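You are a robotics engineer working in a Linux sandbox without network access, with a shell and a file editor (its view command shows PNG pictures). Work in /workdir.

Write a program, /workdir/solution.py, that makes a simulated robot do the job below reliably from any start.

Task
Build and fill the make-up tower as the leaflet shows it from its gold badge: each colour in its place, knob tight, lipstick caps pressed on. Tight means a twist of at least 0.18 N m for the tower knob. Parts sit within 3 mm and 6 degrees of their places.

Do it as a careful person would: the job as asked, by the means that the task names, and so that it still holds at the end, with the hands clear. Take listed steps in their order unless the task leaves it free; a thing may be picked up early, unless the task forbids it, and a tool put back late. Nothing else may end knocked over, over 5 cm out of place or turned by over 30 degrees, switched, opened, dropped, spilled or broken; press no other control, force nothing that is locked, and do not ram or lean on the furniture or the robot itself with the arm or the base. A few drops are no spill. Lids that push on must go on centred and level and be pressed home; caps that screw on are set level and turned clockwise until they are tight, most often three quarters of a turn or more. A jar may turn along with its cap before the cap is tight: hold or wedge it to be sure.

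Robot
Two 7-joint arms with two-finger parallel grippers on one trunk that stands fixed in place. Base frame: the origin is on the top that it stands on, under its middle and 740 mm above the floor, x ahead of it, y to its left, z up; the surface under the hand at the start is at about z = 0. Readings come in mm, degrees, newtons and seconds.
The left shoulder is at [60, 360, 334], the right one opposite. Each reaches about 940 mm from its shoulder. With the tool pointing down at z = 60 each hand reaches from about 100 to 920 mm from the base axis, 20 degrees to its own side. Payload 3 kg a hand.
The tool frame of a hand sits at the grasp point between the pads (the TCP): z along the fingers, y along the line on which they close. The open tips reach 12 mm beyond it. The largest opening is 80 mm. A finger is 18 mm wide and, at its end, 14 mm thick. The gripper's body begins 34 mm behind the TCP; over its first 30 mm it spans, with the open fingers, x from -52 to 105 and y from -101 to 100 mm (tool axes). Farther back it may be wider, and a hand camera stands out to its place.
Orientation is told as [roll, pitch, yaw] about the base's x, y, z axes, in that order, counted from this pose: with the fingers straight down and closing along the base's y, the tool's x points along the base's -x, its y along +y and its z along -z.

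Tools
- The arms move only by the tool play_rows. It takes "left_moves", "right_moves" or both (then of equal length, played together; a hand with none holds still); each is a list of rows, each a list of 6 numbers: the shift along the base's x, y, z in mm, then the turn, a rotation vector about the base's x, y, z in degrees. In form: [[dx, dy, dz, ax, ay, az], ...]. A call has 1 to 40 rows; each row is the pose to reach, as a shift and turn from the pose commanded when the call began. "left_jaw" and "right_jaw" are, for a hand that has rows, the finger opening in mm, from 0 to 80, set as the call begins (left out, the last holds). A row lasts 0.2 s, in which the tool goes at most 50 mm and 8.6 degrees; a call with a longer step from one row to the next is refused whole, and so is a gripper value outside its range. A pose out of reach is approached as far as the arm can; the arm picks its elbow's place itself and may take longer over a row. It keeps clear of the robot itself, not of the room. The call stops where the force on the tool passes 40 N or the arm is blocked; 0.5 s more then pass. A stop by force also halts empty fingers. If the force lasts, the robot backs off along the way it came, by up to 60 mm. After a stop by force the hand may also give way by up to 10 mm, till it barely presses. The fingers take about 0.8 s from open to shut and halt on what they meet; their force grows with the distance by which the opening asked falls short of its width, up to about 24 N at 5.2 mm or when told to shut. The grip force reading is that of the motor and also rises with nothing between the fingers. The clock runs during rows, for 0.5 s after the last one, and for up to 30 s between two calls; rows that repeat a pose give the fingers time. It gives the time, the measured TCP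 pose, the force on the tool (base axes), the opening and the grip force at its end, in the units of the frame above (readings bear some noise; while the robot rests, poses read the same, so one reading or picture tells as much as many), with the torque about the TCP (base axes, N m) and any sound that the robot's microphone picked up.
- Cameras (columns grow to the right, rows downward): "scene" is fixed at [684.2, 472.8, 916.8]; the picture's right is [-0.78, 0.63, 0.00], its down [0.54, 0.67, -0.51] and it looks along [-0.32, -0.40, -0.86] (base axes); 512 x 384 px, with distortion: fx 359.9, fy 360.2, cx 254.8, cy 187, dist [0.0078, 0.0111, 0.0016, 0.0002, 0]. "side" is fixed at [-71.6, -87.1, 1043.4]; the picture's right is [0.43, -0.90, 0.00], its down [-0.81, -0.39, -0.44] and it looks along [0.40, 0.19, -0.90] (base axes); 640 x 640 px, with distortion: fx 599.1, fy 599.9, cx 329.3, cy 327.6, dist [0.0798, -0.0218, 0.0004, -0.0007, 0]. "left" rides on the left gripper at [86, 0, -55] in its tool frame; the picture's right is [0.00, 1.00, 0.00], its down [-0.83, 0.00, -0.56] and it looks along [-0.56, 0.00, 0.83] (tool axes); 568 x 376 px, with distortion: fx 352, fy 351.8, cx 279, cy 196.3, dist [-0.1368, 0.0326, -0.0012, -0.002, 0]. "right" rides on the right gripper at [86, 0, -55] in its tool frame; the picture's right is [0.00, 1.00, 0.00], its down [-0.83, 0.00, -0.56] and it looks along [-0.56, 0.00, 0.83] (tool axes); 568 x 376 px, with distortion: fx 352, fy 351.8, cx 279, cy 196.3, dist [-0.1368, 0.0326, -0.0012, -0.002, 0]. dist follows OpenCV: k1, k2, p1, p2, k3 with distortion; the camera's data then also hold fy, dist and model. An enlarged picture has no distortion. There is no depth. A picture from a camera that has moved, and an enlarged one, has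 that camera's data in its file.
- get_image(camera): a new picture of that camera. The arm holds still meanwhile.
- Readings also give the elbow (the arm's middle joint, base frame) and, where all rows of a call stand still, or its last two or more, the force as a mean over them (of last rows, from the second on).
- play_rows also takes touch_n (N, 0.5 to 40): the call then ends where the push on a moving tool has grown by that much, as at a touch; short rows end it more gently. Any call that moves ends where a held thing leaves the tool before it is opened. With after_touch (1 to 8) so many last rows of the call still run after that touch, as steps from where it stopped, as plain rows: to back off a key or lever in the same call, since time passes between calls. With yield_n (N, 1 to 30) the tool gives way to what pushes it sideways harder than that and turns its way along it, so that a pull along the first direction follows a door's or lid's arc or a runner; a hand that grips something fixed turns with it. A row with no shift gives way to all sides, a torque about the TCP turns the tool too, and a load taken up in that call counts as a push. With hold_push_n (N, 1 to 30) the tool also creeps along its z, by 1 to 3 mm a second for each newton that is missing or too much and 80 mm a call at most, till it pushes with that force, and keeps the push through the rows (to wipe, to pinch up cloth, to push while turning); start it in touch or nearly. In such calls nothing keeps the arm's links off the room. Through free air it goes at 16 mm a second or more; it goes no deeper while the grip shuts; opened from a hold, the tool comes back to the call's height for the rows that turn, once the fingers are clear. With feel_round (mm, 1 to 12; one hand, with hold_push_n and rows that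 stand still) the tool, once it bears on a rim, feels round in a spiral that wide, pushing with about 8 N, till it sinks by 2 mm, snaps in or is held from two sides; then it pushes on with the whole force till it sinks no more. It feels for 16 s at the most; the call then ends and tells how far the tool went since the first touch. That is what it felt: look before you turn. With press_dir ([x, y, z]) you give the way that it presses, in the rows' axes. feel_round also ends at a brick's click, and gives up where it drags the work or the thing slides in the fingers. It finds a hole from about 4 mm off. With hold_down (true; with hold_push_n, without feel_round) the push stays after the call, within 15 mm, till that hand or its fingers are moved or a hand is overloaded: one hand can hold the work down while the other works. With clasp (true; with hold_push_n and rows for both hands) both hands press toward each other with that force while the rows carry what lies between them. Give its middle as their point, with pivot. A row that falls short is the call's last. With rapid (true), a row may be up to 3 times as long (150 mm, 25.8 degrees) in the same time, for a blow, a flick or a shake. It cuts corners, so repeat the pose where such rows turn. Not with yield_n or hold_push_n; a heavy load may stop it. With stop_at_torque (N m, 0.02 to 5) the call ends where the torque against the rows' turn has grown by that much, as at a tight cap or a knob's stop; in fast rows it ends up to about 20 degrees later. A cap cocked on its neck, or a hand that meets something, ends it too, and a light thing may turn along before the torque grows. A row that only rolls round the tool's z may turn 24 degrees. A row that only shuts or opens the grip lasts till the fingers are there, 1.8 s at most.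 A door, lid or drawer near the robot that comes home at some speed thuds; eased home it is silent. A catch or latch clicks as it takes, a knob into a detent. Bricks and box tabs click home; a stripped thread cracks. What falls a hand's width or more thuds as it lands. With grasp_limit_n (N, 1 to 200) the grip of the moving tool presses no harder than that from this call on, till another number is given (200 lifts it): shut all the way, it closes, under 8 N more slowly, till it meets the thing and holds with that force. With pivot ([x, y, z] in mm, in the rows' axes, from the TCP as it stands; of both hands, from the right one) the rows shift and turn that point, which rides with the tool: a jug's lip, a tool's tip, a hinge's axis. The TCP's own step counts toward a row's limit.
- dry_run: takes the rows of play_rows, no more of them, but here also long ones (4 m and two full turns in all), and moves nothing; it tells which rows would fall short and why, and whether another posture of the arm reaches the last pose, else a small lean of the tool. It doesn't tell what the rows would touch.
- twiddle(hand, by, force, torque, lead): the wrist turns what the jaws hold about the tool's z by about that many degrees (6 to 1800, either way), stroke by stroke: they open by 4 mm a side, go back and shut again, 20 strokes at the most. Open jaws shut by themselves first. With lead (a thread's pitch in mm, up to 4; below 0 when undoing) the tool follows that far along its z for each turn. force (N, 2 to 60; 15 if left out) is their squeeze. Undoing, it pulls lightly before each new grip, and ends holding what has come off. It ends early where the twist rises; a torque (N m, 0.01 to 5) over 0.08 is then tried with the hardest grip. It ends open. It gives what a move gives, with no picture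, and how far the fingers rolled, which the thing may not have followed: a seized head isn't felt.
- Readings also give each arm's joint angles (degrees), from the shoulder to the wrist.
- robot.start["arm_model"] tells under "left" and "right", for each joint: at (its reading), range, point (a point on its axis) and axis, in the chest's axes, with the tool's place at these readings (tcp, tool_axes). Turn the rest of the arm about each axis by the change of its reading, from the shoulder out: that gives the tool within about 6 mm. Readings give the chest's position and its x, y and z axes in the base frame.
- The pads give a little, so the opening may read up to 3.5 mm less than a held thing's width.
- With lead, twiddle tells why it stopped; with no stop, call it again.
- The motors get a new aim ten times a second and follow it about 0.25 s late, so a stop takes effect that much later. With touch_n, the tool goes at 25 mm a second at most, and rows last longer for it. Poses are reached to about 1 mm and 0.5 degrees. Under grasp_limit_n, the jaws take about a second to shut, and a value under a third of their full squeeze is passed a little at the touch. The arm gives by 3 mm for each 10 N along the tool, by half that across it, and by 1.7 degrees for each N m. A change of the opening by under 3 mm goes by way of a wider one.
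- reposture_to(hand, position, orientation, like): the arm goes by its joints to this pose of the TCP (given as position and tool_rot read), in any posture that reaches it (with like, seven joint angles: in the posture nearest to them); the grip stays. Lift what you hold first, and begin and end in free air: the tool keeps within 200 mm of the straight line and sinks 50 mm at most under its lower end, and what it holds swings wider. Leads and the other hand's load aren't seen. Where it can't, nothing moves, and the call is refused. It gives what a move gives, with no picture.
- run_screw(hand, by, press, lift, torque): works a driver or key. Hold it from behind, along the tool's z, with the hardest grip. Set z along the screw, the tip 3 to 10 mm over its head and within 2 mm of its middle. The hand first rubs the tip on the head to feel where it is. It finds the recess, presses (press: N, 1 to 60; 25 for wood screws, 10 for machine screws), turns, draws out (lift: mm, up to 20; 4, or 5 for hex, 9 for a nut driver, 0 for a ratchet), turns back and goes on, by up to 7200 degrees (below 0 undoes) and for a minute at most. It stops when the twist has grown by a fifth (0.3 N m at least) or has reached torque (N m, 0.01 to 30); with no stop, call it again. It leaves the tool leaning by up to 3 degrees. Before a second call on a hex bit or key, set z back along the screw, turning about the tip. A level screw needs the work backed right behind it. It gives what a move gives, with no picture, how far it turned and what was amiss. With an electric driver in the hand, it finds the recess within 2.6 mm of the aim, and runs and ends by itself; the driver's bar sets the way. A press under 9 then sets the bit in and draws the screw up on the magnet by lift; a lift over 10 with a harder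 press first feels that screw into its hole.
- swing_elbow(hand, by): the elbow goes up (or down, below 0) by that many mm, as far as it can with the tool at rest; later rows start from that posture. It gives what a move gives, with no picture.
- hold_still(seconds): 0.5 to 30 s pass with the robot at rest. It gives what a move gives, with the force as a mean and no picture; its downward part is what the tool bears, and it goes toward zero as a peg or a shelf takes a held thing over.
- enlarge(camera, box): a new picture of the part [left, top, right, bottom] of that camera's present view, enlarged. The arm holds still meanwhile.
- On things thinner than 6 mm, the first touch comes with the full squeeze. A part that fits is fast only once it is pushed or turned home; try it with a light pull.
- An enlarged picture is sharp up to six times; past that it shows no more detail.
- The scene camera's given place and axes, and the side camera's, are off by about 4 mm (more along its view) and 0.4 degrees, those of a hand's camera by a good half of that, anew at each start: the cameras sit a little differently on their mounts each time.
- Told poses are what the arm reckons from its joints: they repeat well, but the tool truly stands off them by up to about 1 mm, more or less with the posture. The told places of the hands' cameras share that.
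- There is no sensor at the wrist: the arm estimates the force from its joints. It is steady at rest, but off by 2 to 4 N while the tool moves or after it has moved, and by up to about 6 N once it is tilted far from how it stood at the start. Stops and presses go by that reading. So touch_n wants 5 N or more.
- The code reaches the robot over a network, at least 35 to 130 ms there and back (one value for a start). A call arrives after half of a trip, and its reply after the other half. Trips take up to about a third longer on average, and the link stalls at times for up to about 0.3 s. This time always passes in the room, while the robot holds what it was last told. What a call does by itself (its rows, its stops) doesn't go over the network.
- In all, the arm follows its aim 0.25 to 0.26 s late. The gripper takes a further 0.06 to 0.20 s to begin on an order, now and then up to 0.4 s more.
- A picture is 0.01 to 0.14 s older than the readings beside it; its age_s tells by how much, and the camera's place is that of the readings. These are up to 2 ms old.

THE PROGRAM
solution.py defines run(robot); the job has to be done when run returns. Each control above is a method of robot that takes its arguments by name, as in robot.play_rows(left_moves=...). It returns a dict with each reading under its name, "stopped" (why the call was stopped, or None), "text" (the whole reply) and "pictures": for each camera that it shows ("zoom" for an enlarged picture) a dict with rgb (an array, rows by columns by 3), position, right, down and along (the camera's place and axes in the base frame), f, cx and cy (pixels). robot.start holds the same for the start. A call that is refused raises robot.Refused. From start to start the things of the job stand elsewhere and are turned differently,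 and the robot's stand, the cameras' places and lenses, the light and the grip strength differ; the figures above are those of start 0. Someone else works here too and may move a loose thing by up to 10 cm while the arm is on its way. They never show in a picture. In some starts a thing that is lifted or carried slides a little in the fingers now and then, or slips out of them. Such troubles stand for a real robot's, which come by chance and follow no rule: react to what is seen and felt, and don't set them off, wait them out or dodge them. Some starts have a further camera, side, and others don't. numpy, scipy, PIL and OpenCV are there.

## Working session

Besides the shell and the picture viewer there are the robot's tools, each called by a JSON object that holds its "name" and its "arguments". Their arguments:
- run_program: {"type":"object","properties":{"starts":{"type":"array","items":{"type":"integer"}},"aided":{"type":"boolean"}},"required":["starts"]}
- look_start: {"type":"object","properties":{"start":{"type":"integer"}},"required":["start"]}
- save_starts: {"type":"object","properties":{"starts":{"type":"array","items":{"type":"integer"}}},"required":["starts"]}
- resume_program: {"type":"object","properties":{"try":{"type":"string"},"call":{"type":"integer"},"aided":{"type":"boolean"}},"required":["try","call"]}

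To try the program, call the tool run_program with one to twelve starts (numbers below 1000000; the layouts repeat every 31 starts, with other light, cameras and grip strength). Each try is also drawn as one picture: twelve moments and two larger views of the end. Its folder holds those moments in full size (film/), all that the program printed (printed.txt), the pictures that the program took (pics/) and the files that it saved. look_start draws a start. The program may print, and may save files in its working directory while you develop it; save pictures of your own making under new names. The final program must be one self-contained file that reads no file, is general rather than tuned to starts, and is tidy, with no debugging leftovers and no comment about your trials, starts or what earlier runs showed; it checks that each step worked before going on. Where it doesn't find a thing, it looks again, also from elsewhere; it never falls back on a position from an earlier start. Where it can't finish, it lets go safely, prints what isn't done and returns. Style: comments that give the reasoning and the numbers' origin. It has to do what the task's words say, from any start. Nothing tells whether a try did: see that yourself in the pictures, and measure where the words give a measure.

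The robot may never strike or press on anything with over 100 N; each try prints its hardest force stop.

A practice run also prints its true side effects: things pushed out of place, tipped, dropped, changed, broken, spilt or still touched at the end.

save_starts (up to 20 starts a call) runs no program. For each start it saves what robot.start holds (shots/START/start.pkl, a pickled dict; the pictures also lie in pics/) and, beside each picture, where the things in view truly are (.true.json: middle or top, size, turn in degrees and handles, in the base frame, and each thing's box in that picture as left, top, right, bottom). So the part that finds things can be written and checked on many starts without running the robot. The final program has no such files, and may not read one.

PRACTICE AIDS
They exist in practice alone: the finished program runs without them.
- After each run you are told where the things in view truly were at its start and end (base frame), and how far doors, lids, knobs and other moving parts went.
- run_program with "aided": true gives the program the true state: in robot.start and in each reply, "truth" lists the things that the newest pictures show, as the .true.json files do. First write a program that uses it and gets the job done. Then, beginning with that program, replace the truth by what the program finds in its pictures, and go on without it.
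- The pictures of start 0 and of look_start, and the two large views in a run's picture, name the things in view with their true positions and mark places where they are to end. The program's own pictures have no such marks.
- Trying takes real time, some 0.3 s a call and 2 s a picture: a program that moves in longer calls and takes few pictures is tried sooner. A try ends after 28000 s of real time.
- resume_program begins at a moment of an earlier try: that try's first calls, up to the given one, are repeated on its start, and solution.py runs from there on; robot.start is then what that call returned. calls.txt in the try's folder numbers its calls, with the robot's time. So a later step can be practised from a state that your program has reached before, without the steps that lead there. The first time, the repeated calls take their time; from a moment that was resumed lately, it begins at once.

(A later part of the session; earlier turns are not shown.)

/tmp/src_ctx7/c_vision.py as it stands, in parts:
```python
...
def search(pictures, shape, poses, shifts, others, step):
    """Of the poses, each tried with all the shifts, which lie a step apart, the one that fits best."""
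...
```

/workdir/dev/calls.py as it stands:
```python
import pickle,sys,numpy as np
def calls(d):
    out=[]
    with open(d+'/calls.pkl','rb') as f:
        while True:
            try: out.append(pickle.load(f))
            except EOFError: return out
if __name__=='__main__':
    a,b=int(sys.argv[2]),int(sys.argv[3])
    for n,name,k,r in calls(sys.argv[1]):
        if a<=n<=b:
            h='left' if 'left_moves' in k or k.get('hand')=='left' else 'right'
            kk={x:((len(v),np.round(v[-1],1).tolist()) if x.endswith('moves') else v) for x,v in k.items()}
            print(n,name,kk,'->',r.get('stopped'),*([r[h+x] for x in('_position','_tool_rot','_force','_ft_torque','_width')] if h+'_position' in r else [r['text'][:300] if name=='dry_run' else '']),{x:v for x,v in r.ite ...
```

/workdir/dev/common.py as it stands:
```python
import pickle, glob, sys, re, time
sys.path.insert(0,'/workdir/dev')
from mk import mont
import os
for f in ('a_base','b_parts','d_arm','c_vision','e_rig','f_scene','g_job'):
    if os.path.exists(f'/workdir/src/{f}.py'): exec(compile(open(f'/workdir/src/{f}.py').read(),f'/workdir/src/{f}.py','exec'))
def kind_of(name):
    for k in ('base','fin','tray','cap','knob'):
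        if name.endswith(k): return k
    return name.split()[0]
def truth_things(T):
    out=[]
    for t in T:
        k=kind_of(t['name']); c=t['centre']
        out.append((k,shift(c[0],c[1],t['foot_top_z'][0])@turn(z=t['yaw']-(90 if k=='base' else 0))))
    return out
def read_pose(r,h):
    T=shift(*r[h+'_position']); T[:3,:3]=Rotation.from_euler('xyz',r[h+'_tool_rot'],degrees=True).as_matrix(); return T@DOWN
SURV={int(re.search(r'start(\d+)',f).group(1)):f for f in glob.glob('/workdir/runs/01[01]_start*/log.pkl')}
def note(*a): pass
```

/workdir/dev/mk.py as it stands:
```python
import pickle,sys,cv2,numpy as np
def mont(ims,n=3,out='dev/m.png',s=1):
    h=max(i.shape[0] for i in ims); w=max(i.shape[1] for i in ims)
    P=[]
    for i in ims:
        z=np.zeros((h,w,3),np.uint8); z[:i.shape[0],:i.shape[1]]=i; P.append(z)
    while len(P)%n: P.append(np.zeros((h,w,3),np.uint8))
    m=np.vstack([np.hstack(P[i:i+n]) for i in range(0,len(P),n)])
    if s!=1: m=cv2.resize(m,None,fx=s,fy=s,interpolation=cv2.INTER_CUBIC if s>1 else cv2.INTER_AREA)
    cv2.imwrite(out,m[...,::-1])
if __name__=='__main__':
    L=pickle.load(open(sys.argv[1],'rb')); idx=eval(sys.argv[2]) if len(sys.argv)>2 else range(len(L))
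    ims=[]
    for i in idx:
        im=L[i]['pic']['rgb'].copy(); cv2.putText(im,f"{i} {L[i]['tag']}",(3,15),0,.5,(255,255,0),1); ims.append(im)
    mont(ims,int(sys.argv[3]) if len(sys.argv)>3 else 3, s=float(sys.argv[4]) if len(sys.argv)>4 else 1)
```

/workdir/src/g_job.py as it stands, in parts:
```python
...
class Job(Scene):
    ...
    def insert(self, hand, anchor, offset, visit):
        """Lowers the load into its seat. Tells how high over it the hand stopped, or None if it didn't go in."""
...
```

{"name": "run_program", "arguments": {"starts": [38,44,50,54,37,41], "aided": true}}

```text
start 38: the program ran to its end; ended at 78 s after 34 calls; force stops 0; side effects: none; picture: runs/029_start38/film.png
truly, at the start (base frame, mm): make-up tower base middle [250.0, -200.0, 45.0], turned -90.0 degrees; divider fin middle [245.0, -17.0, 32.0], turned -68.0 degrees; blue night cream pot middle [24.0, -198.0, 17.0], turned 42.0 degrees; red lipstick middle [161.0, -69.0, 32.0], turned -174.0 degrees; divider fin middle [276.0, -4.0, 32.0], turned -68.0 degrees; green clay mask pot middle [58.0, 131.0, 17.0], turned 103.0 degrees; pink lipstick middle [468.0, -449.0, 32.0], turned 67.0 degrees; divider fin middle [308.0, 8.0, 32.0], turned -68.0 degrees; yellow lip butter pot middle [411.0, 119.0, 17.0], turned -94.0 degrees; purple lipstick middle [244.0, -341.0, 32.0], turned 146.0 degrees; divider fin middle [339.0, 21.0, 32.0], turned -68.0 degrees; black eye gel pot middle [-71.0, -64.0, 17.0], turned 75.0 degrees; orange lipstick middle [345.0, -455.0, 32.0], turned 107.0 degrees; lipstick tray middle [429.0, -148.0, 11.0], turned 6.0 degrees; gold lipstick cap middle [456.0, -331.0, 19.0], turned 92.0 degrees; gold lipstick cap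 middle [222.0, -417.0, 19.0], turned 105.0 degrees
truly, at the end (base frame, mm): make-up tower base middle [250.0, -200.0, 45.0], turned -90.0 degrees; divider fin middle [245.0, -17.0, 32.0], turned -68.0 degrees; blue night cream pot middle [24.0, -198.0, 17.0], turned 42.0 degrees; red lipstick middle [161.0, -69.0, 32.0], turned -174.0 degrees; divider fin middle [276.0, -4.0, 32.0], turned -68.0 degrees; green clay mask pot middle [58.0, 131.0, 17.0], turned 103.0 degrees; pink lipstick middle [468.0, -449.0, 32.0], turned 67.0 degrees; divider fin middle [308.0, 8.0, 32.0], turned -68.0 degrees; yellow lip butter pot middle [411.0, 119.0, 17.0], turned -94.0 degrees; purple lipstick middle [244.0, -341.0, 32.0], turned 146.0 degrees; divider fin middle [339.0, 21.0, 32.0], turned -68.0 degrees; black eye gel pot middle [-71.0, -64.0, 17.0], turned 75.0 degrees; orange lipstick middle [345.0, -455.0, 32.0], turned 107.0 degrees; lipstick tray middle [429.0, -148.0, 11.0], turned 6.0 degrees; gold lipstick cap middle [456.0, -331.0, 19.0], turned 92.0 degrees; gold lipstick cap middle [222.0, -417.0, 19.0], turned 105.0 degrees
Stopped: the badge wasn't found 18

start 44: the program ran to its end; ended at 67 s after 31 calls; force stops 0; side effects: none; picture: runs/029_start44/film.png
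truly, at the start (base frame, mm): make-up tower base middle [143.0, -167.0, 45.0], turned 7.0 degrees; divider fin middle [128.0, -18.0, 32.0], turned -88.0 degrees; blue night cream pot middle [189.0, 222.0, 17.0], turned 171.0 degrees; red lipstick middle [316.0, -422.0, 32.0], turned 128.0 degrees; divider fin middle [162.0, -17.0, 32.0], turned -88.0 degrees; green clay mask pot middle [309.0, 269.0, 17.0], turned -132.0 degrees; pink lipstick middle [428.0, -248.0, 32.0], turned -156.0 degrees; divider fin middle [196.0, -16.0, 32.0], turned -88.0 degrees; yellow lip butter pot middle [254.0, 344.0, 17.0], turned -109.0 degrees; purple lipstick middle [373.0, -305.0, 32.0], turned 125.0 degrees; divider fin middle [230.0, -15.0, 32.0], turned -88.0 degrees; black eye gel pot middle [442.0, -66.0, 17.0], turned 126.0 degrees; orange lipstick middle [343.0, -356.0, 32.0], turned -111.0 degrees; lipstick tray middle [425.0, 105.0, 11.0], turned -145.0 degrees; gold lipstick cap middle [501.0, -241.0, 19.0], turned -81.0 degrees; gold lipstick cap middle [332.0, -250.0, 19.0], turned -164.0 degrees
truly, at the end (base frame, mm): make-up tower base middle [143.0, -167.0, 45.0], turned 7.0 degrees; divider fin middle [128.0, -18.0, 32.0], turned -88.0 degrees; blue night cream pot middle [189.0, 222.0, 17.0], turned 171.0 degrees; red lipstick middle [316.0, -422.0, 32.0], turned 128.0 degrees; divider fin middle [162.0, -17.0, 32.0], turned -88.0 degrees; green clay mask pot middle [309.0, 269.0, 17.0], turned -132.0 degrees; pink lipstick middle [428.0, -248.0, 32.0], turned -156.0 degrees; divider fin middle [196.0, -16.0, 32.0], turned -88.0 degrees; yellow lip butter pot middle [254.0, 344.0, 17.0], turned -109.0 degrees; purple lipstick middle [373.0, -305.0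, 32.0], turned 125.0 degrees; divider fin middle [230.0, -15.0, 32.0], turned -88.0 degrees; black eye gel pot middle [442.0, -66.0, 17.0], turned 126.0 degrees; orange lipstick middle [343.0, -356.0, 32.0], turned -111.0 degrees; lipstick tray middle [425.0, 105.0, 11.0], turned -145.0 degrees; gold lipstick cap middle [501.0, -241.0, 19.0], turned -81.0 degrees; gold lipstick cap middle [332.0, -250.0, 19.0], turned -164.0 degrees
Stopped: the badge wasn't found 18

start 50: the program ran to its end; ended at 989 s after 586 calls; force stops 0; side effects: none; picture: runs/029_start50/film.png
truly, at the start (base frame, mm): make-up tower base middle [350.0, 100.0, 45.0], turned -90.0 degrees; divider fin middle [192.0, 296.0, 32.0], turned -104.0 degrees; blue night cream pot middle [143.0, 457.0, 17.0], turned -66.0 degrees; red lipstick middle [363.0, -201.0, 32.0], turned -88.0 degrees; divider fin middle [225.0, 287.0, 32.0], turned -104.0 degrees; green clay mask pot middle [231.0, 415.0, 17.0], turned 63.0 degrees; pink lipstick middle [145.0, -108.0, 32.0], turned -133.0 degrees; divider fin middle [258.0, 279.0, 32.0], turned -104.0 degrees; yellow lip butter pot middle [356.0, 568.0, 17.0], turned -71.0 degrees; purple lipstick middle [468.0, 11.0, 32.0], turned -173.0 degrees; divider fin middle [291.0, 270.0, 32.0], turned -104.0 degrees; black eye gel pot middle [353.0, 241.0, 17.0], turned -42.0 degrees; orange lipstick middle [535.0, -160.0, 32.0], turned -116.0 degrees; lipstick tray middle [399.0, 383.0, 11.0], turned -94.0 degrees; gold lipstick cap middle [503.0, 164.0, 19.0], turned 139.0 degrees; gold lipstick cap middle [224.0, -306.0, 19.0], turned -175.0 degrees
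truly, at the end (base frame, mm): make-up tower base middle [350.0, 99.0, 45.0], turned -176.0 degrees; divider fin middle [354.0, 52.0, 42.0], turned 94.0 degrees; blue night cream pot middle [385.0, 139.0, 31.0], turned -65.0 degrees; red lipstick middle [347.0, 139.0, 108.0], turned -127.0 degrees; divider fin middle [398.0, 103.0, 42.0], turned -177.0 degrees; green clay mask pot middle [315.0, 59.0, 31.0], turned -24.0 degrees; pink lipstick middle [352.0, 59.0, 108.0], turned 170.0 degrees; divider fin middle [303.0, 96.0, 42.0], turned -176.0 degrees; yellow lip butter pot middle [390.0, 64.0, 31.0], turned -142.0 degrees; purple lipstick middle [309.0, 96.0, 108.0], turned -170.0 degrees; divider fin middle [347.0, 147.0, 42.0], turned 94.0 degrees; black eye gel pot middle [310.0, 134.0, 31.0], turned 82.0 degrees; orange lipstick middle [389.0, 101.0, 108.0], turned -113.0 degrees; lipstick tray middle [350.0, 99.0, 81.0], turned -87.0 degrees; gold lipstick cap middle [352.0, 59.0, 129.0], turned 138.0 degrees; gold lipstick cap middle [347.0, 139.0, 129.0], turned 172.0 degrees

start 54: the program ran to its end; ended at 1204 s after 704 calls; force stops 7, the hardest at 72 N; side effects: none; picture: runs/029_start54/film.png
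truly, at the start (base frame, mm): make-up tower base middle [364.0, 205.0, 45.0], turned 63.0 degrees; divider fin middle [290.0, 438.0, 32.0], turned -115.0 degrees; blue night cream pot middle [122.0, 483.0, 17.0], turned 131.0 degrees; red lipstick middle [76.0, -19.0, 32.0], turned 87.0 degrees; divider fin middle [321.0, 424.0, 32.0], turned -115.0 degrees; green clay mask pot middle [222.0, 387.0, 17.0], turned -77.0 degrees; pink lipstick middle [193.0, 285.0, 32.0], turned 175.0 degrees; divider fin middle [352.0, 410.0, 32.0], turned -115.0 degrees; yellow lip butter pot middle [376.0, 569.0, 17.0], turned 112.0 degrees; purple lipstick middle [153.0, 265.0, 32.0], turned 7.0 degrees; divider fin middle [383.0, 395.0, 32.0], turned -115.0 degrees; black eye gel pot middle [344.0, 640.0, 17.0], turned 177.0 degrees; orange lipstick middle [513.0, 57.0, 32.0], turned -4.0 degrees; lipstick tray middle [570.0, 459.0, 11.0], turned 146.0 degrees; gold lipstick cap middle [423.0, 34.0, 19.0], turned -6.0 degrees; gold lipstick cap middle [110.0, -88.0, 19.0], turned 51.0 degrees
truly, at the end (base frame, mm): make-up tower base middle [364.0, 144.0, 45.0], turned 66.0 degrees; divider fin middle [345.0, 101.0, 42.0], turned 66.0 degrees; blue night cream pot middle [383.0, 95.0, 31.0], turned 0.0 degrees; red lipstick middle [76.0, -19.0, 32.0], turned 87.0 degrees; divider fin middle [319.0, 165.0, 42.0], turned 156.0 degrees; green clay mask pot middle [345.0, 194.0, 31.0], turned 50.0 degrees; pink lipstick middle [193.0, 285.0, 32.0], turned 175.0 degrees; divider fin middle [383.0, 188.0, 42.0], turned -114.0 degrees; yellow lip butter pot middle [314.0, 125.0, 31.0], turned -77.0 degrees; purple lipstick middle [419.0, -153.0, 10.0], turned 84.0 degrees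; divider fin middle [408.0, 124.0, 42.0], turned 156.0 degrees; black eye gel pot middle [413.0, 163.0, 31.0], turned 153.0 degrees; orange lipstick middle [513.0, 57.0, 32.0], turned -4.0 degrees; lipstick tray middle [365.0, 145.0, 81.0], turned -114.0 degrees; gold lipstick cap middle [423.0, 34.0, 19.0], turned -6.0 degrees; gold lipstick cap middle [110.0, -88.0, 19.0], turned 51.0 degrees
Stopped: the right hand didn't arrive (stopped in row 5 (right hand): the force on the tool passed its limit at 40 N (the readings are from after the stop); the commanded pose is now the measured one) 8

start 37: the program ran to its end; ended at 1301 s after 835 calls; force stops 0; side effects: none; picture: runs/029_start37/film.png
truly, at the start (base frame, mm): make-up tower base middle [174.0, 37.0, 45.0], turned -3.0 degrees; divider fin middle [277.0, 263.0, 32.0], turned -113.0 degrees; blue night cream pot middle [467.0, 288.0, 17.0], turned -44.0 degrees; red lipstick middle [409.0, -173.0, 32.0], turned -20.0 degrees; divider fin middle [309.0, 250.0, 32.0], turned -113.0 degrees; green clay mask pot middle [188.0, 238.0, 17.0], turned -172.0 degrees; pink lipstick middle [365.0, 146.0, 32.0], turned -125.0 degrees; divider fin middle [340.0, 237.0, 32.0], turned -113.0 degrees; yellow lip butter pot middle [493.0, 116.0, 17.0], turned -106.0 degrees; purple lipstick middle [364.0, -55.0, 32.0], turned 165.0 degrees; divider fin middle [371.0, 223.0, 32.0], turned -113.0 degrees; black eye gel pot middle [497.0, 186.0, 17.0], turned -171.0 degrees; orange lipstick middle [548.0, -88.0, 32.0], turned -41.0 degrees; lipstick tray middle [269.0, 388.0, 11.0], turned 81.0 degrees; gold lipstick cap middle [567.0, 88.0, 19.0], turned 109.0 degrees; gold lipstick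 cap middle [499.0, -19.0, 19.0], turned -170.0 degrees
truly, at the end (base frame, mm): make-up tower base middle [265.0, 15.0, 45.0], turned -3.0 degrees; divider fin middle [217.0, 18.0, 42.0], turned -3.0 degrees; blue night cream pot middle [225.0, -20.0, 31.0], turned -168.0 degrees; red lipstick middle [263.0, -25.0, 108.0], turned -69.0 degrees; divider fin middle [313.0, 12.0, 42.0], turned 177.0 degrees; green clay mask pot middle [305.0, 51.0, 31.0], turned -116.0 degrees; pink lipstick middle [267.0, 55.0, 108.0], turned -84.0 degrees; divider fin middle [268.0, 63.0, 42.0], turned -93.0 degrees; yellow lip butter pot middle [230.0, 55.0, 31.0], turned 11.0 degrees; purple lipstick middle [305.0, 12.0, 108.0], turned 41.0 degrees; divider fin middle [262.0, -32.0, 42.0], turned 87.0 degrees; black eye gel pot middle [299.0, -25.0, 31.0], turned 180.0 degrees; orange lipstick middle [224.0, 17.0, 108.0], turned -45.0 degrees; lipstick tray middle [265.0, 15.0, 81.0], turned 86.0 degrees; gold lipstick cap middle [305.0, 12.0, 129.0], turned 103.0 degrees; gold lipstick cap middle [267.0, 55.0, 129.0], turned -174.0 degrees
Stopped: the cap isn't where it was 1

start 41: the program ran to its end; ended at 805 s after 498 calls; force stops 0; side effects: none; picture: runs/029_start41/film.png
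truly, at the start (base frame, mm): make-up tower base middle [364.0, -18.0, 45.0], turned -84.0 degrees; divider fin middle [225.0, 128.0, 32.0], turned -90.0 degrees; blue night cream pot middle [278.0, 224.0, 17.0], turned -115.0 degrees; red lipstick middle [312.0, -278.0, 32.0], turned -70.0 degrees; divider fin middle [259.0, 128.0, 32.0], turned -90.0 degrees; green clay mask pot middle [222.0, -21.0, 17.0], turned 162.0 degrees; pink lipstick middle [137.0, -226.0, 32.0], turned -29.0 degrees; divider fin middle [293.0, 128.0, 32.0], turned -90.0 degrees; yellow lip butter pot middle [502.0, -6.0, 17.0], turned 98.0 degrees; purple lipstick middle [349.0, -153.0, 32.0], turned -77.0 degrees; divider fin middle [327.0, 129.0, 32.0], turned -90.0 degrees; black eye gel pot middle [413.0, 395.0, 17.0], turned 1.0 degrees; orange lipstick middle [177.0, -120.0, 32.0], turned 86.0 degrees; lipstick tray middle [506.0, 224.0, 11.0], turned -176.0 degrees; gold lipstick cap middle [239.0, -84.0, 19.0], turned 178.0 degrees; gold lipstick cap middle [200.0, -455.0, 19.0], turned -12.0 degrees
truly, at the end (base frame, mm): make-up tower base middle [363.0, -18.0, 45.0], turned -84.0 degrees; divider fin middle [316.0, -23.0, 42.0], turned -174.0 degrees; blue night cream pot middle [322.0, 16.0, 31.0], turned 10.0 degrees; red lipstick middle [323.0, -21.0, 108.0], turned -64.0 degrees; divider fin middle [369.0, -65.0, 42.0], turned -84.0 degrees; green clay mask pot middle [404.0, -51.0, 31.0], turned -132.0 degrees; pink lipstick middle [403.0, -13.0, 108.0], turned -83.0 degrees; divider fin middle [358.0, 30.0, 42.0], turned -84.0 degrees; yellow lip butter pot middle [397.0, 24.0, 31.0], turned 134.0 degrees; purple lipstick middle [367.0, -58.0, 108.0], turned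 -57.0 degrees; divider fin middle [410.0, -12.0, 42.0], turned -174.0 degrees; black eye gel pot middle [330.0, -59.0, 31.0], turned -129.0 degrees; orange lipstick middle [357.0, 22.0, 108.0], turned 32.0 degrees; lipstick tray middle [363.0, -17.0, 81.0], turned -173.0 degrees; gold lipstick cap middle [367.0, -58.0, 129.0], turned -176.0 degrees; gold lipstick cap middle [323.0, -21.0, 129.0], turned 140.0 degrees
```

```bash
cd /workdir; cut -c1-60 /tmp/mockall.txt | grep -v " ok "; for s in 38 44; do echo == $s; grep "badge\|base\|TROUBLE" runs/029_start$s/notes.txt | cut -c1-200; done; for s in 50 41 54 37; do echo == $s; grep "DROPPED\|TROUBLE\|ASIDE\|TOWER\|mouth\|END\|by_a_spot\|STOP" runs/029_start$s/notes.txt | cut -c1-170; done
```

```text
== 38
22 base <508.0 -164.0 0.0|-1.0> [[0.64 <249.7 -199.1 0.0|2.8>] [0.07 <-73.9 -172.0 0.0|0.0>] [0.01 <-38.6 -501.1 0.0|-0.0>]]
29 badge <249.9 -199.1 0.0|0.0> [0.30 0.00 0.30 0.30] 0.59
32 badge <250.0 -199.5 0.0|0.0> [0.00 0.00 0.30 0.30] 0.62
32 STOPPED the badge wasn't found
== 44
22 base <564.0 -176.0 0.0|1.0> [[0.69 <142.9 -167.7 0.0|3.4>] [0.00 <-12.9 207.2 0.0|-0.0>] [0.00 <-73.8 -504.7 0.0|-0.0>]]
29 badge <143.7 -166.3 0.0|7.2> [0.00 0.00 0.30 0.30] 0.67
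29 STOPPED the badge wasn't found
== 50
69 TROUBLE OutOfReach('the left hand has no way there')
71 TROUBLE OutOfReach('the left hand has no way there')
73 TROUBLE OutOfReach('the left hand has no way there')
75 TROUBLE OutOfReach('the left hand has no way there')
77 TROUBLE OutOfReach('the left hand has no way there')
77 plan by_a_spot fin right <224.1 287.3 4.0|75.3> 15.0 1.40 1.29 80 [0.00 0.00 1.00]
87 ASIDE
98 TROUBLE Lost("the fin isn't where it was")
107 plan by_a_spot fin right <191.2 296.0 4.0|75.3> 30.0 1.48 3.2 80 [0.00 0.00 1.00]
115 ASIDE
140 plan by_a_spot fin right <479.5 -318.7 1.5|0.1 s90.0> 45.0 7.7 1.47 80 [-0.00 0.71 0.71]
148 ASIDE
235 TROUBLE OutOfReach('the right hand has no way there')
254 TOWER right 12.8 8.0 <350.4 99.6 0.0|-179.7> <350.4 99.6 0.0|90.3> 0.00
586 END real 1630 in calls 1446 sim 989.2 cpu 129
== 41
341 plan by_a_spot pink left <136.0 -227.7 0.0|0.2> 45.0 2.95 0.93 34 [0.50 0.50 0.71]
349 ASIDE
498 END real 1430 in calls 1286 sim 804.5 cpu 83
== 54
126 DROPPED black <345.3 639.9 79.9|45.4 s0.2> stopped in row 5 (left hand): the held thing left the tool; the commanded pose is now the measured one None
126 TROUBLE Lost("the black pot isn't where it was")
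173 TOWER right 9.1 8.0 <364.0 204.9 0.0|-26.9> <364.0 144.9 0.0|-26.9> 0.00
198 DROPPED green <221.8 386.5 80.0|-15.0> stopped in row 5 (right hand): the held thing left the tool; the commanded pose is now the measured one None
198 TROUBLE Lost("the green pot isn't where it was")
387 plan by_a_spot purple left <151.0 265.2 0.0|0.5> 45.0 5.3 1.04 34 [-0.18 -0.68 0.71]
388 TROUBLE OutOfReach('the left hand has no way there')
388 plan by_a_spot purple left <151.0 265.2 0.0|0.5> 45.0 6.0 1.04 28 [0.19 -0.68 0.71]
389 TROUBLE OutOfReach('the left hand has no way there')
389 plan by_a_spot purple right <151.0 265.2 0.0|0.5> 30.0 7.9 1.15 28 [0.13 -0.48 0.87]
398 ASIDE
400 DROPPED purple <362.2 -248.7 179.7|-151.5 s1.5> stopped in row 25 (right hand): the held thing left the tool; the commanded pose is now the measured one thud, thud
400 TROUBLE Lost("the purple lipstick isn't where it was")
411 TROUBLE Lost("the purple lipstick can't be gripped")
424 TROUBLE Lost("the purple lipstick can't be gripped")
435 TROUBLE Lost("the purple lipstick can't be gripped")
446 TROUBLE Lost("the purple lipstick can't be gripped")
456 TROUBLE Trouble("the right hand didn't arrive (stopped in row 9 (right hand): the arm was blocked (forearm on something outside); the commanded pose is now the measur
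498 TROUBLE Trouble("the right hand didn't arrive (stopped in row 5 (right hand): the force on the tool passed its limit at 40 N (the readings are from after the stop); t
539 TROUBLE Trouble("the right hand didn't arrive (stopped in row 5 (right hand): the force on the tool passed its limit at 64 N (the readings are from after the stop); t
580 TROUBLE Trouble("the right hand didn't arrive (stopped in row 5 (right hand): the force on the tool passed its limit at 72 N (the readings are from after the stop); t
621 TROUBLE Trouble("the right hand didn't arrive (stopped in row 5 (right hand): the force on the tool passed its limit at 40 N (the readings are from after the stop); t
662 TROUBLE Trouble("the right hand didn't arrive (stopped in row 5 (right hand): the force on the tool passed its limit at 40 N (the readings are from after the stop); t
703 TROUBLE Trouble("the right hand didn't arrive (stopped in row 5 (right hand): the force on the tool passed its limit at 40 N (the readings are from after the stop); t
703 STOPPED the right hand didn't arrive (stopped in row 5 (right hand): the force on the tool passed its limit at 40 N (the readings are from after the stop); the comman
704 END real 1861 in calls 1537 sim 1204.4 cpu 250
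== 37
124 TROUBLE OutOfReach('the left hand has no way there')
124 TOWER right 7.0 8.0 <173.8 36.9 0.0|-92.9> <263.8 16.9 0.0|-92.9> 0.00
504 ASIDE
534 ASIDE
564 ASIDE
594 ASIDE
624 ASIDE
637 TROUBLE Lost("the cap isn't where it was")
654 mouth <404.7 -247.5 0.0|1.2> True 0.02
677 ASIDE
707 ASIDE
737 ASIDE
767 ASIDE
797 ASIDE
827 ASIDE
834 STOPPED the cap isn't where it was
835 END real 2296 in calls 2077 sim 1300.8 cpu 135
```

```bash
cd /workdir; sed -n '/^4[4-9][0-9] plan/,/^53[0-9] plan/p' runs/029_start37/notes.txt | cut -c1-190 | tail -52; cat dev/see.py; cat dev/rep.py
```

```text
737 ASIDE
741 aside [-0.20 -0.80 0.13 0.13 -0.04 -0.27]
744 plan directly cap left <440.0 -160.0 0.0|0.0> 0.00 0.83 2.10 34.6 [0.00 0.00 1.00]
748 locate cap [-0.71 -0.09 -0.63 0.00 0.00 0.03] 0.74
750 locate cap [0.60 0.12 -0.57 0.00 0.00 0.06] 0.79
752 grasp None 19.8 [-0.39 0.37 -0.20 0.10 0.00 0.21] [-0.30 -1.00 -0.80]
756 locate tray [0.07 -0.30 -0.11 0.00 -0.00 -0.46] 0.28
756 tower 0.22
758 locate tray [-0.14 0.32 -0.12 0.00 -0.00 0.69] 0.26
758 tower 0.20
759 down True [0.42 -1.19 29.6 -0.11 0.13 -0.15] [1.50 -1.30 0.60] None
763 locate tray [-0.18 -0.24 0.04 -0.00 0.00 -0.71] 0.27
763 tower 0.22
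765 locate tray [-0.21 0.07 -0.05 -0.00 -0.00 -0.14] 0.28
765 tower 0.21
766 down True [0.60 0.07 29.6 -0.07 -0.38 0.20] [1.30 -0.40 -0.10] None
767 ASIDE
771 aside [0.42 -0.40 -0.42 0.07 -0.10 0.04]
774 plan directly cap left <440.0 -160.0 0.0|0.0> 0.00 0.83 2.10 34.6 [0.00 0.00 1.00]
778 locate cap [0.01 -0.32 -0.71 0.00 0.00 0.04] 0.76
780 locate cap [0.36 -0.30 -0.56 0.00 0.00 0.05] 0.80
782 grasp None 19.8 [0.03 0.23 -0.70 0.20 -0.10 -0.08] [-0.30 -0.50 -0.80]
786 locate tray [0.41 -0.03 0.04 0.00 0.00 -0.08] 0.27
786 tower 0.22
788 locate tray [-0.07 0.12 -0.15 0.00 0.00 0.29] 0.27
788 tower 0.21
789 down True [0.57 -0.02 29.2 -0.13 0.16 -0.02] [-0.10 0.20 1.50] None
793 locate tray [0.02 -0.39 -0.03 0.00 -0.00 -0.44] 0.27
793 tower 0.22
795 locate tray [-0.34 0.23 -0.32 0.00 0.00 0.01] 0.27
795 tower 0.19
796 down True [0.59 0.18 29.6 0.13 -0.17 0.01] [1.20 -0.30 1.20] None
797 ASIDE
801 aside [0.59 -0.90 -0.49 -0.06 -0.07 0.13]
804 plan directly cap left <440.0 -160.0 0.0|0.0> 0.00 0.83 2.10 34.6 [0.00 0.00 1.00]
808 locate cap [0.30 -0.24 -0.64 0.00 0.00 0.03] 0.75
810 locate cap [0.62 -0.21 -0.44 0.00 0.00 0.05] 0.81
812 grasp None 19.8 [-0.22 -0.15 -1.00 0.20 0.10 0.02] [1.00 -1.10 -0.10]
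816 locate tray [0.49 -0.08 -0.10 -0.00 -0.00 0.10] 0.28
816 tower 0.22
818 locate tray [-0.03 -0.00 -0.09 -0.00 0.00 0.10] 0.25
818 tower 0.20
819 down True [0.07 -0.47 29.0 0.16 0.07 -0.42] [0.60 -0.90 1.10] None
823 locate tray [-0.16 0.16 -0.06 -0.00 0.00 -0.54] 0.26
823 tower 0.22
825 locate tray [0.02 0.12 -0.15 0.00 0.00 0.25] 0.27
825 tower 0.21
826 down True [0.62 -0.32 29.3 0.14 -0.03 -0.03] [0.50 0.20 0.20] None
827 ASIDE
831 aside [0.07 -0.10 -0.61 -0.06 0.17 0.20]
834 STOPPED the cap isn't where it was
835 END real 2296 in calls 2077 sim 1300.8 cpu 135
# python3 dev/see.py run '[49,51]' cols scale [crop x0,y0,x1,y1]
import sys; sys.path.insert(0,'/workdir/dev')
from calls import calls
from mk import *
import glob
d=glob.glob(f'/workdir/runs/{sys.argv[1]}*')[0]; want=list(eval(sys.argv[2])); s=float(sys.argv[4]) if len(sys.argv)>4 else 1
C={n:r for n,name,k,r in calls(d)}; ims=[]
for n in want:
    for p in C[n]['pictures'].values():
        im=(255*(p['rgb']/255.)**.8).astype(np.uint8)
        if len(sys.argv)>5: x0,y0,x1,y1=eval(sys.argv[5]); im=im[y0:y1,x0:x1]
        im=cv2.resize(im,None,fx=s,fy=s,interpolation=cv2.INTER_CUBIC if s>1 else cv2.INTER_AREA); cv2.putText(im,str(n),(3,15),0,.5,(255,255,0),1); ims.append(im)
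mont(ims,int(sys.argv[3]) if len(sys.argv)>3 else 3)
from common import *
from calls import calls
class Run:
    """Pictures of a logged run, as the program saw them."""
    def __init__(s,pat):
        s.d=glob.glob(f'/workdir/runs/{pat}')[0]; s.C={n:(name,k,r) for n,name,k,r in calls(s.d)}
        s.states={int(os.path.basename(f)[6:10]):pickle.load(open(f,'rb')) for f in glob.glob(s.d+'/state_*.pkl')}
    def state(s,n):
        ks=[k for k in s.states if k<=n]; return s.states[max(ks) if ks else min(s.states)]
    def job(s,n):
        d=s.state(n)
        class Rb: start=d['start']
        job=Job(Rb)
        job.things=[Thing(t['kind'],t['pose']) for t in d['things']]
        for x,t in zip(job.things,d['things']): x.on=job.all('base')[0] if t.get('seated') else None if t.get('on') is None else job.things[t['on']]
        job.base=job.all('base')[0]
        if not hasattr(s,'cal'):
            s.cal={}
            for h in job.hands:
                ns=[n for n,(name,k,r) in s.C.items() if name=='get_image' and k['camera']==h.name]
                if len(ns) and min(s.C)<5:
                    P=[s.pic(n,job) for n in ns[:12]]; h.width=80; h.calibrate(P[:5]); s.cal[h.name]=dict(mount=h.mount,greys=h.greys,offsets=h.offsets)
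                else: s.cal[h.name]={k:d['hands'][HANDS.index(h.name)][k] for k in('mount','greys','offsets')}
        for h in job.hands: vars(h).update({k:(list(v) if k!='mount' else v) for k,v in s.cal[h.name].items()})
        return job
    def pic(s,n,job=None):
        job=job or s.job(n); name,k,r=s.C[n]; h=job.hands[HANDS.index(k['camera'])]
        m=max(i for i in s.C if i<n and 'left_position' in s.C[i][2]); h.read(s.C[m][2])
        class Rb: get_image=staticmethod(lambda **k: r)
        h.robot=Rb; p=h.look(); p.rgb=r['pictures'][h.name]['rgb']; p.tool=h.pose; p.hand=h.name; p.n=n; p.width=h.width
        p.truth=truth_things(r['truth']) if r.get('truth') else None; p.raw=r.get('truth')
        return p
def draw(p,items,others=(),s=2,crop=None):
    im=cv2.resize((255*(p.rgb/255.)**.75).astype(np.uint8),None,fx=s,fy=s,interpolation=cv2.INTER_CUBIC)
    for shape,pose in items:
        o=Outline(p,shape,pose,list(others)); px=p.pixels(carried(pose,o.points))
        if not o.count: continue
        f=o.found(px[None],o.normals*np.maximum(.6*o.scale,1.3)[:,None])[0]
        for (u,v),x in zip((px+.5)*s-.5,f): cv2.circle(im,(int(round(u)),int(round(v))),0 if s<3 else 1,(0,255,0) if x>.2 else (255,255,0) if x>-.1 else (255,0,0),-1)
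    if crop: im=im[int(crop[1]*s):int(crop[3]*s),int(crop[0]*s):int(crop[2]*s)].copy()
    cv2.putText(im,str(p.n),(3,15),0,.5,(255,255,0),1); return im
def near(p,kind,pose): return min((q for k,q in p.truth if k==kind),key=lambda q:np.linalg.norm(q[:3,3]-pose[:3,3]))
```

View /workdir/runs/029_start37/film.png

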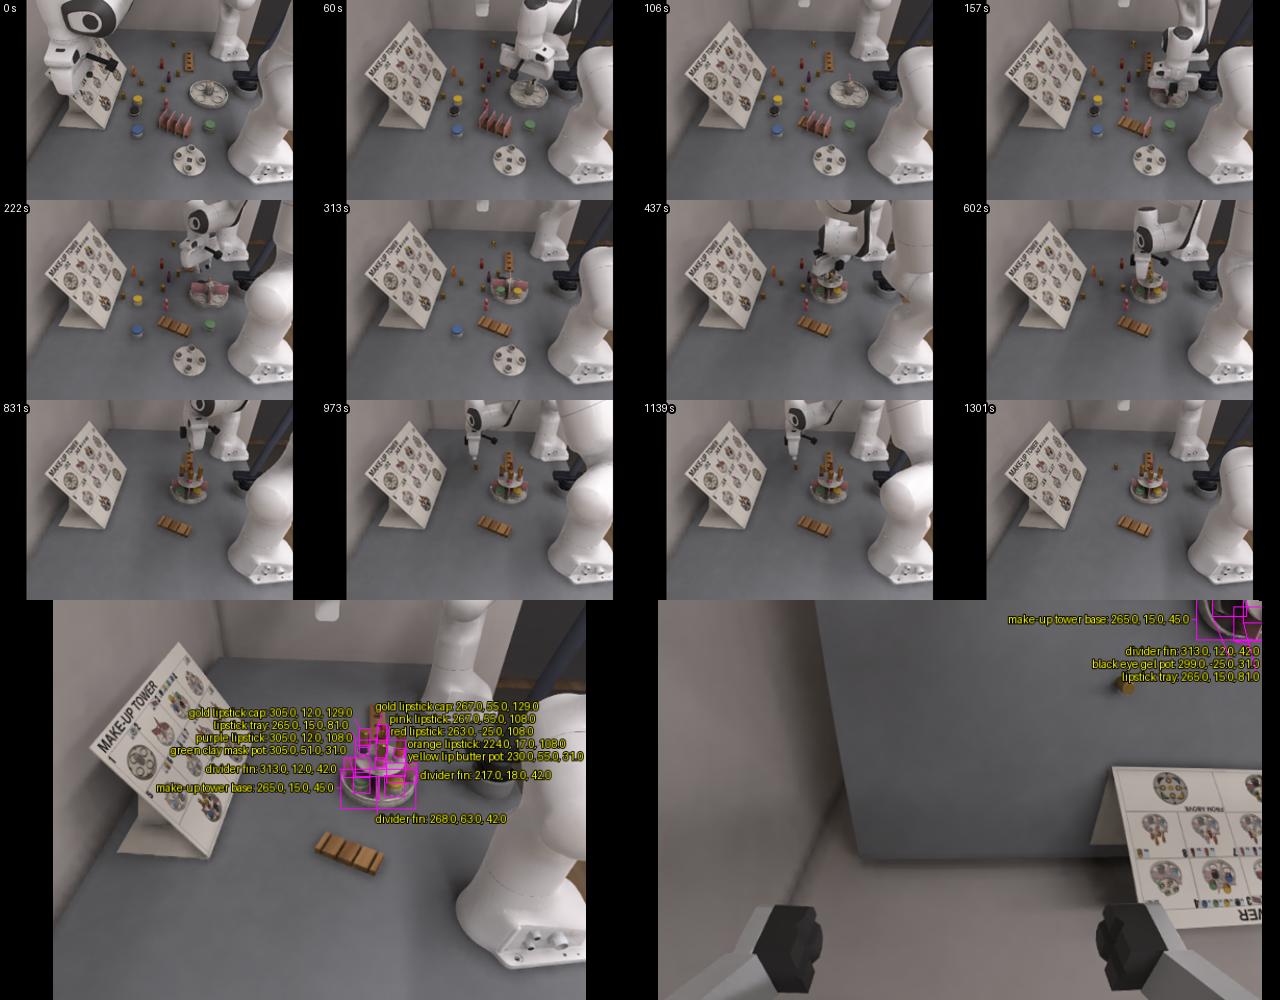

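```bash
cd /workdir; grep -n "plan\|down\|press\|DONE\|grasp" runs/029_start37/notes.txt | awk -F: '{print $2}' | awk '$1>415 && $1<515' | cut -c1-150; grep get_image runs/029_start37/calls.txt | awk '$1>478 && $1<506 {printf $1" "}'; python3 dev/see.py 029_start37 '[485,487,493,495,748,750]' 3 1.4 '130,20,440,300'
```

```text
422 grasp None 19.8 [-0.10 -0.29 0.20 0.20 -0.10 0.12] [1.30 0.60 -0.60]
429 down True [0.34 -0.28 0.31 -0.15 -0.05 -0.21] [0.50 0.20 1.00] snap
434 pressed cap 0.57 None
435 DONE 15
435 plan directly cap right <499.1 -20.4 0.0|0.8> 0.00 0.83 2.09 34.6 [0.00 0.00 1.00]
444 grasp None 20.2 [-0.41 -0.02 0.00 0.30 0.01 0.33] [-1.40 -0.60 -2.30]
451 down True [0.29 0.11 0.28 0.10 0.12 0.04] [1.10 0.00 0.00] snap
456 pressed cap 0.39 None
457 DONE 16
457 plan directly cap right <387.3 21.0 0.0|1.0> 0.00 1.29 2.13 34.6 [0.00 0.00 1.00]
465 grasp None 19.8 [0.13 0.37 0.20 0.10 0.18 0.05] [2.00 0.30 -0.70]
472 down True [0.79 0.48 0.32 0.12 0.07 -0.10] [1.90 -0.90 -1.00] snap
477 pressed cap 0.59 None
478 DONE 17
478 plan directly cap left <318.5 -106.5 0.0|1.2> 0.00 1.07 2.09 34.6 [0.00 0.00 1.00]
488 grasp None 19.8 [-0.07 -0.08 0.30 0.05 -0.09 0.03] [0.80 0.60 -0.40]
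496 down True [0.73 -0.87 29.9 0.00 0.22 0.14] [-0.10 0.50 1.20] None
503 down True [0.60 -1.05 30.2 -0.27 -0.05 -0.34] [0.60 -1.40 2.10] None
511 plan directly cap left <440.0 -160.0 0.0|0.0> 0.00 0.83 2.10 34.6 [0.00 0.00 1.00]
484 486 493 495 500 502 
```

```bash
cd /workdir; python3 dev/see.py 029_start37 '[484,486,493,495,500,502]' 3 1.4 '130,40,440,320'
```

```text
(no output)
```

View /workdir/dev/m.png

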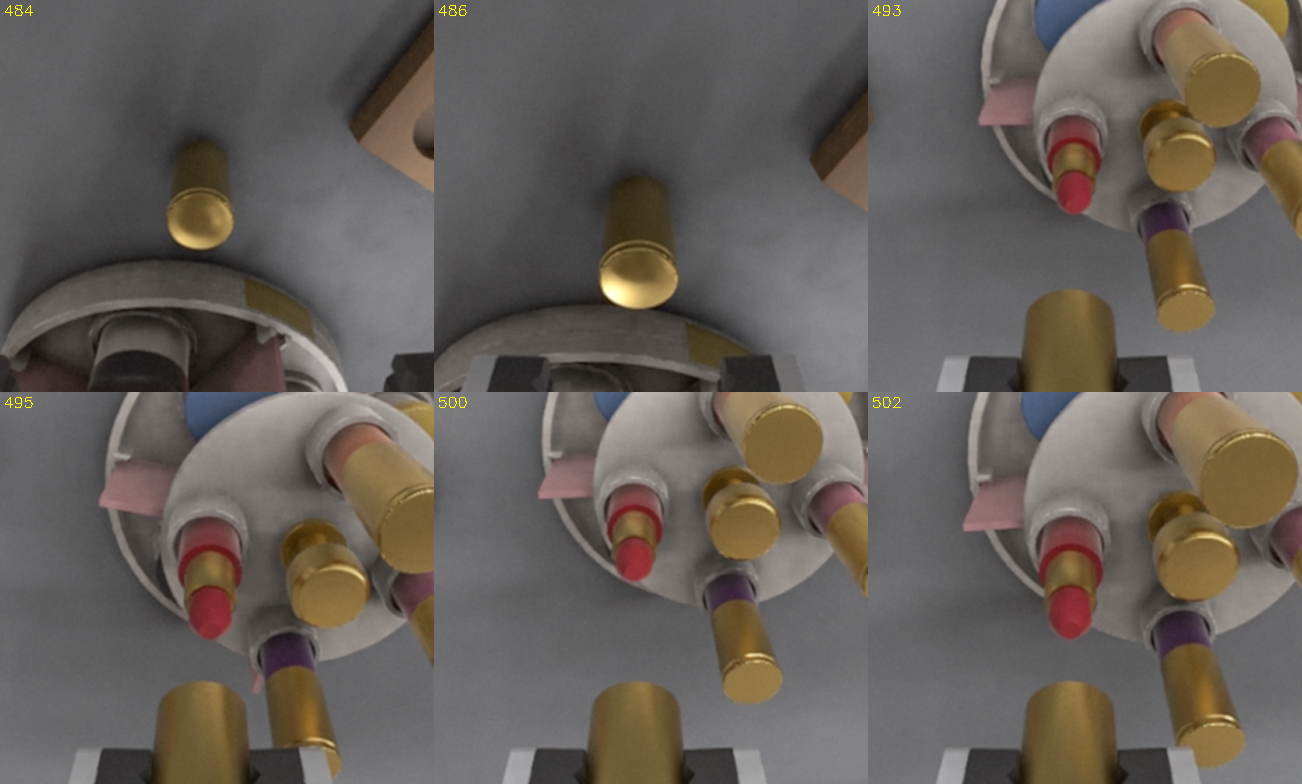

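```bash
cd /workdir; python3 - <<'E'
import sys; sys.path.insert(0,'dev')
from calls import calls
for n,name,k,r in calls('runs/029_start37'):
    if n in(472,494,496,503,759,826):
        h='right' if n==472 else 'left'
        print(n,r[h+'_position'],r[h+'_tool_rot'],r[h+'_joint angles'],r[h+'_force'],r[h+'_elbow'],(r['stopped'] or '')[:150],len(k[h+'_moves']))
    if n in (495,758): print([(t['name'][:8],t['centre'],t['tilt']) for t in r['truth'] if 'lipstick' in t['name']])
E
```

```text
472 [225.9, 17.3, 136.9] [0.1, 0.0, -3.8] [15.9, -1.0, 50.7, 154.2, 1.9, 26.3, 68.7] [1.9, -0.9, -1.0] [88.0, -286.0, 651.1] stopped in row 19 (right hand): the force on the tool changed by as much as was asked; the commanded pose now lies on the row's line, as far along as  19
494 [270.5, -25.4, 188.5] [0.0, 0.2, 8.2] [42.5, -4.9, 19.1, 148.1, 3.0, 36.5, 67.3] [1.6, -0.1, -0.7] [79.1, 305.9, 655.1]  2
[('red lips', [262.0, -24.0, 108.0], 0), ('pink lip', [267.0, 55.0, 108.0], 0), ('purple l', [305.0, 12.0, 108.0], 0), ('orange l', [224.0, 17.0, 108.0], 0), ('lipstick', [265.0, 15.0, 81.0], 0), ('gold lip', [305.0, 12.0, 129.0], 0), ('gold lip', [267.0, 55.0, 129.0], 0)]
496 [272.1, -25.9, 166.5] [0.0, 0.2, 10.1] [42.0, -1.4, 19.3, 148.5, 1.3, 32.9, 70.3] [-0.1, 0.5, 1.2] [94.1, 292.9, 652.0] stopped in row 11 (left hand): the force on the tool changed by as much as was asked; the commanded pose now lies on the row's line, as far along as t 19
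503 [271.4, -26.4, 166.8] [-0.3, -0.1, -7.1] [42.7, -1.5, 18.7, 148.8, 1.1, 32.4, 53.4] [0.6, -1.4, 2.1] [92.9, 293.2, 652.2] stopped in row 11 (left hand): the force on the tool changed by as much as was asked; the commanded pose now lies on the row's line, as far along as t 19
[('red lips', [262.0, -25.0, 108.0], 0), ('pink lip', [267.0, 55.0, 108.0], 0), ('purple l', [305.0, 12.0, 108.0], 0), ('orange l', [224.0, 17.0, 108.0], 0), ('lipstick', [265.0, 15.0, 81.0], 0), ('gold lip', [305.0, 12.0, 129.0], 0), ('gold lip', [267.0, 55.0, 129.0], 0)]
759 [271.2, -26.5, 166.0] [-0.1, 0.1, -6.1] [52.9, -1.2, 8.4, 148.6, 0.6, 32.7, 54.8] [1.5, -1.3, 0.6] [95.1, 293.0, 652.0] stopped in row 11 (left hand): the force on the tool changed by as much as was asked; the commanded pose now lies on the row's line, as far along as t 19
826 [270.6, -25.8, 165.5] [0.2, 0.0, -7.2] [45.3, -1.3, 16.2, 148.6, 0.5, 32.8, 53.8] [0.5, 0.2, 0.2] [95.0, 291.9, 652.0] stopped in row 11 (left hand): the force on the tool changed by as much as was asked; the commanded pose now lies on the row's line, as far along as t 19
```

```bash
cd /workdir; awk '$1>465 && $1<504' runs/029_start37/notes.txt | cut -c1-130; cat > dev/t34.py <<'E'
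import sys; sys.path.insert(0,'/workdir/dev')
from rep import *
# distribution of the tower's corrections in logged runs
import re
for d in sorted(glob.glob('/workdir/runs/02[589]_start*')):
    v=[(l.split()[0],l.split()[2],[float(x) for x in re.search(r'\[(.*?)\]',l).group(1).split()]) for l in open(d+'/notes.txt') if ' locate tray' in l or ' locate base' in l]
    print(d[-11:],len(v),[(n,k[0],round(np.hypot(*c[:2]),1),c[5]) for n,k,c in v if abs(c[5])>2 or np.hypot(*c[:2])>2.2])
E
python3 dev/t34.py | cut -c1-700
```

```text
469 locate tray [-0.08 -0.14 -0.00 -0.00 0.00 -0.10] 0.40
469 tower 0.44
471 locate tray [0.13 0.07 -0.08 0.00 -0.00 -0.04] 0.38
471 tower 0.41
472 down True [0.79 0.48 0.32 0.12 0.07 -0.10] [1.90 -0.90 -1.00] snap
475 locate tray [-0.28 -0.09 -0.21 0.00 -0.00 0.19] 0.40
475 tower 0.46
475 sits cap [1.68 0.18 -2.95 0.00 -0.00 0.01] 0.66
477 pressed cap 0.59 None
478 DONE 17
478 plan directly cap left <318.5 -106.5 0.0|1.2> 0.00 1.07 2.09 34.6 [0.00 0.00 1.00]
484 locate cap [-0.61 2.19 -0.43 0.00 0.00 0.03] 0.73
486 locate cap [-0.14 0.15 -0.79 0.00 0.00 0.04] 0.76
488 grasp None 19.8 [-0.07 -0.08 0.30 0.05 -0.09 0.03] [0.80 0.60 -0.40]
493 locate tray [-0.11 0.40 -0.19 0.00 -0.00 11.6] 0.28
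493 tower 0.22
495 locate tray [-0.26 -0.06 -0.06 0.00 0.00 1.89] 0.22
495 tower 0.21
496 down True [0.73 -0.87 29.9 0.00 0.22 0.14] [-0.10 0.50 1.20] None
500 locate tray [0.42 -0.13 -0.04 -0.00 -0.00 -1.86] 0.28
500 tower 0.22
502 locate tray [0.20 -0.00 -0.33 0.00 0.00 0.14] 0.25
502 tower 0.21
503 down True [0.60 -1.05 30.2 -0.27 -0.05 -0.34] [0.60 -1.40 2.10] None
/025_start0 61 []
/025_start1 64 []
/025_start4 73 [('125', 'b', np.float64(4.8), -1.66), ('151', 'b', np.float64(11.1), -2.6), ('197', 'b', np.float64(10.4), -0.59), ('234', 'b', np.float64(16.3), -1.28), ('271', 'b', np.float64(14.9), -0.97), ('303', 'b', np.float64(2.7), -0.48), ('504', 't', np.float64(0.7), 3.4)]
/025_start5 58 [('125', 'b', np.float64(2.6), -1.31), ('193', 't', np.float64(2.8), 0.01)]
/028_start8 24 []
029_start37 102 [('493', 't', np.float64(0.4), 11.6)]
029_start38 0 []
029_start41 58 [('488', 't', np.float64(2.1), -3.2)]
029_start44 0 []
029_start50 63 [('416', 't', np.float64(0.9), 3.3), ('569', 't', np.float64(0.3), 8.3), ('576', 't', np.float64(0.4), -6.9), ('582', 't', np.float64(0.2), -5.3)]
029_start54 37 [('262', 't', np.float64(2.4), -0.04), ('387', 't', np.float64(0.5), 2.37)]
```

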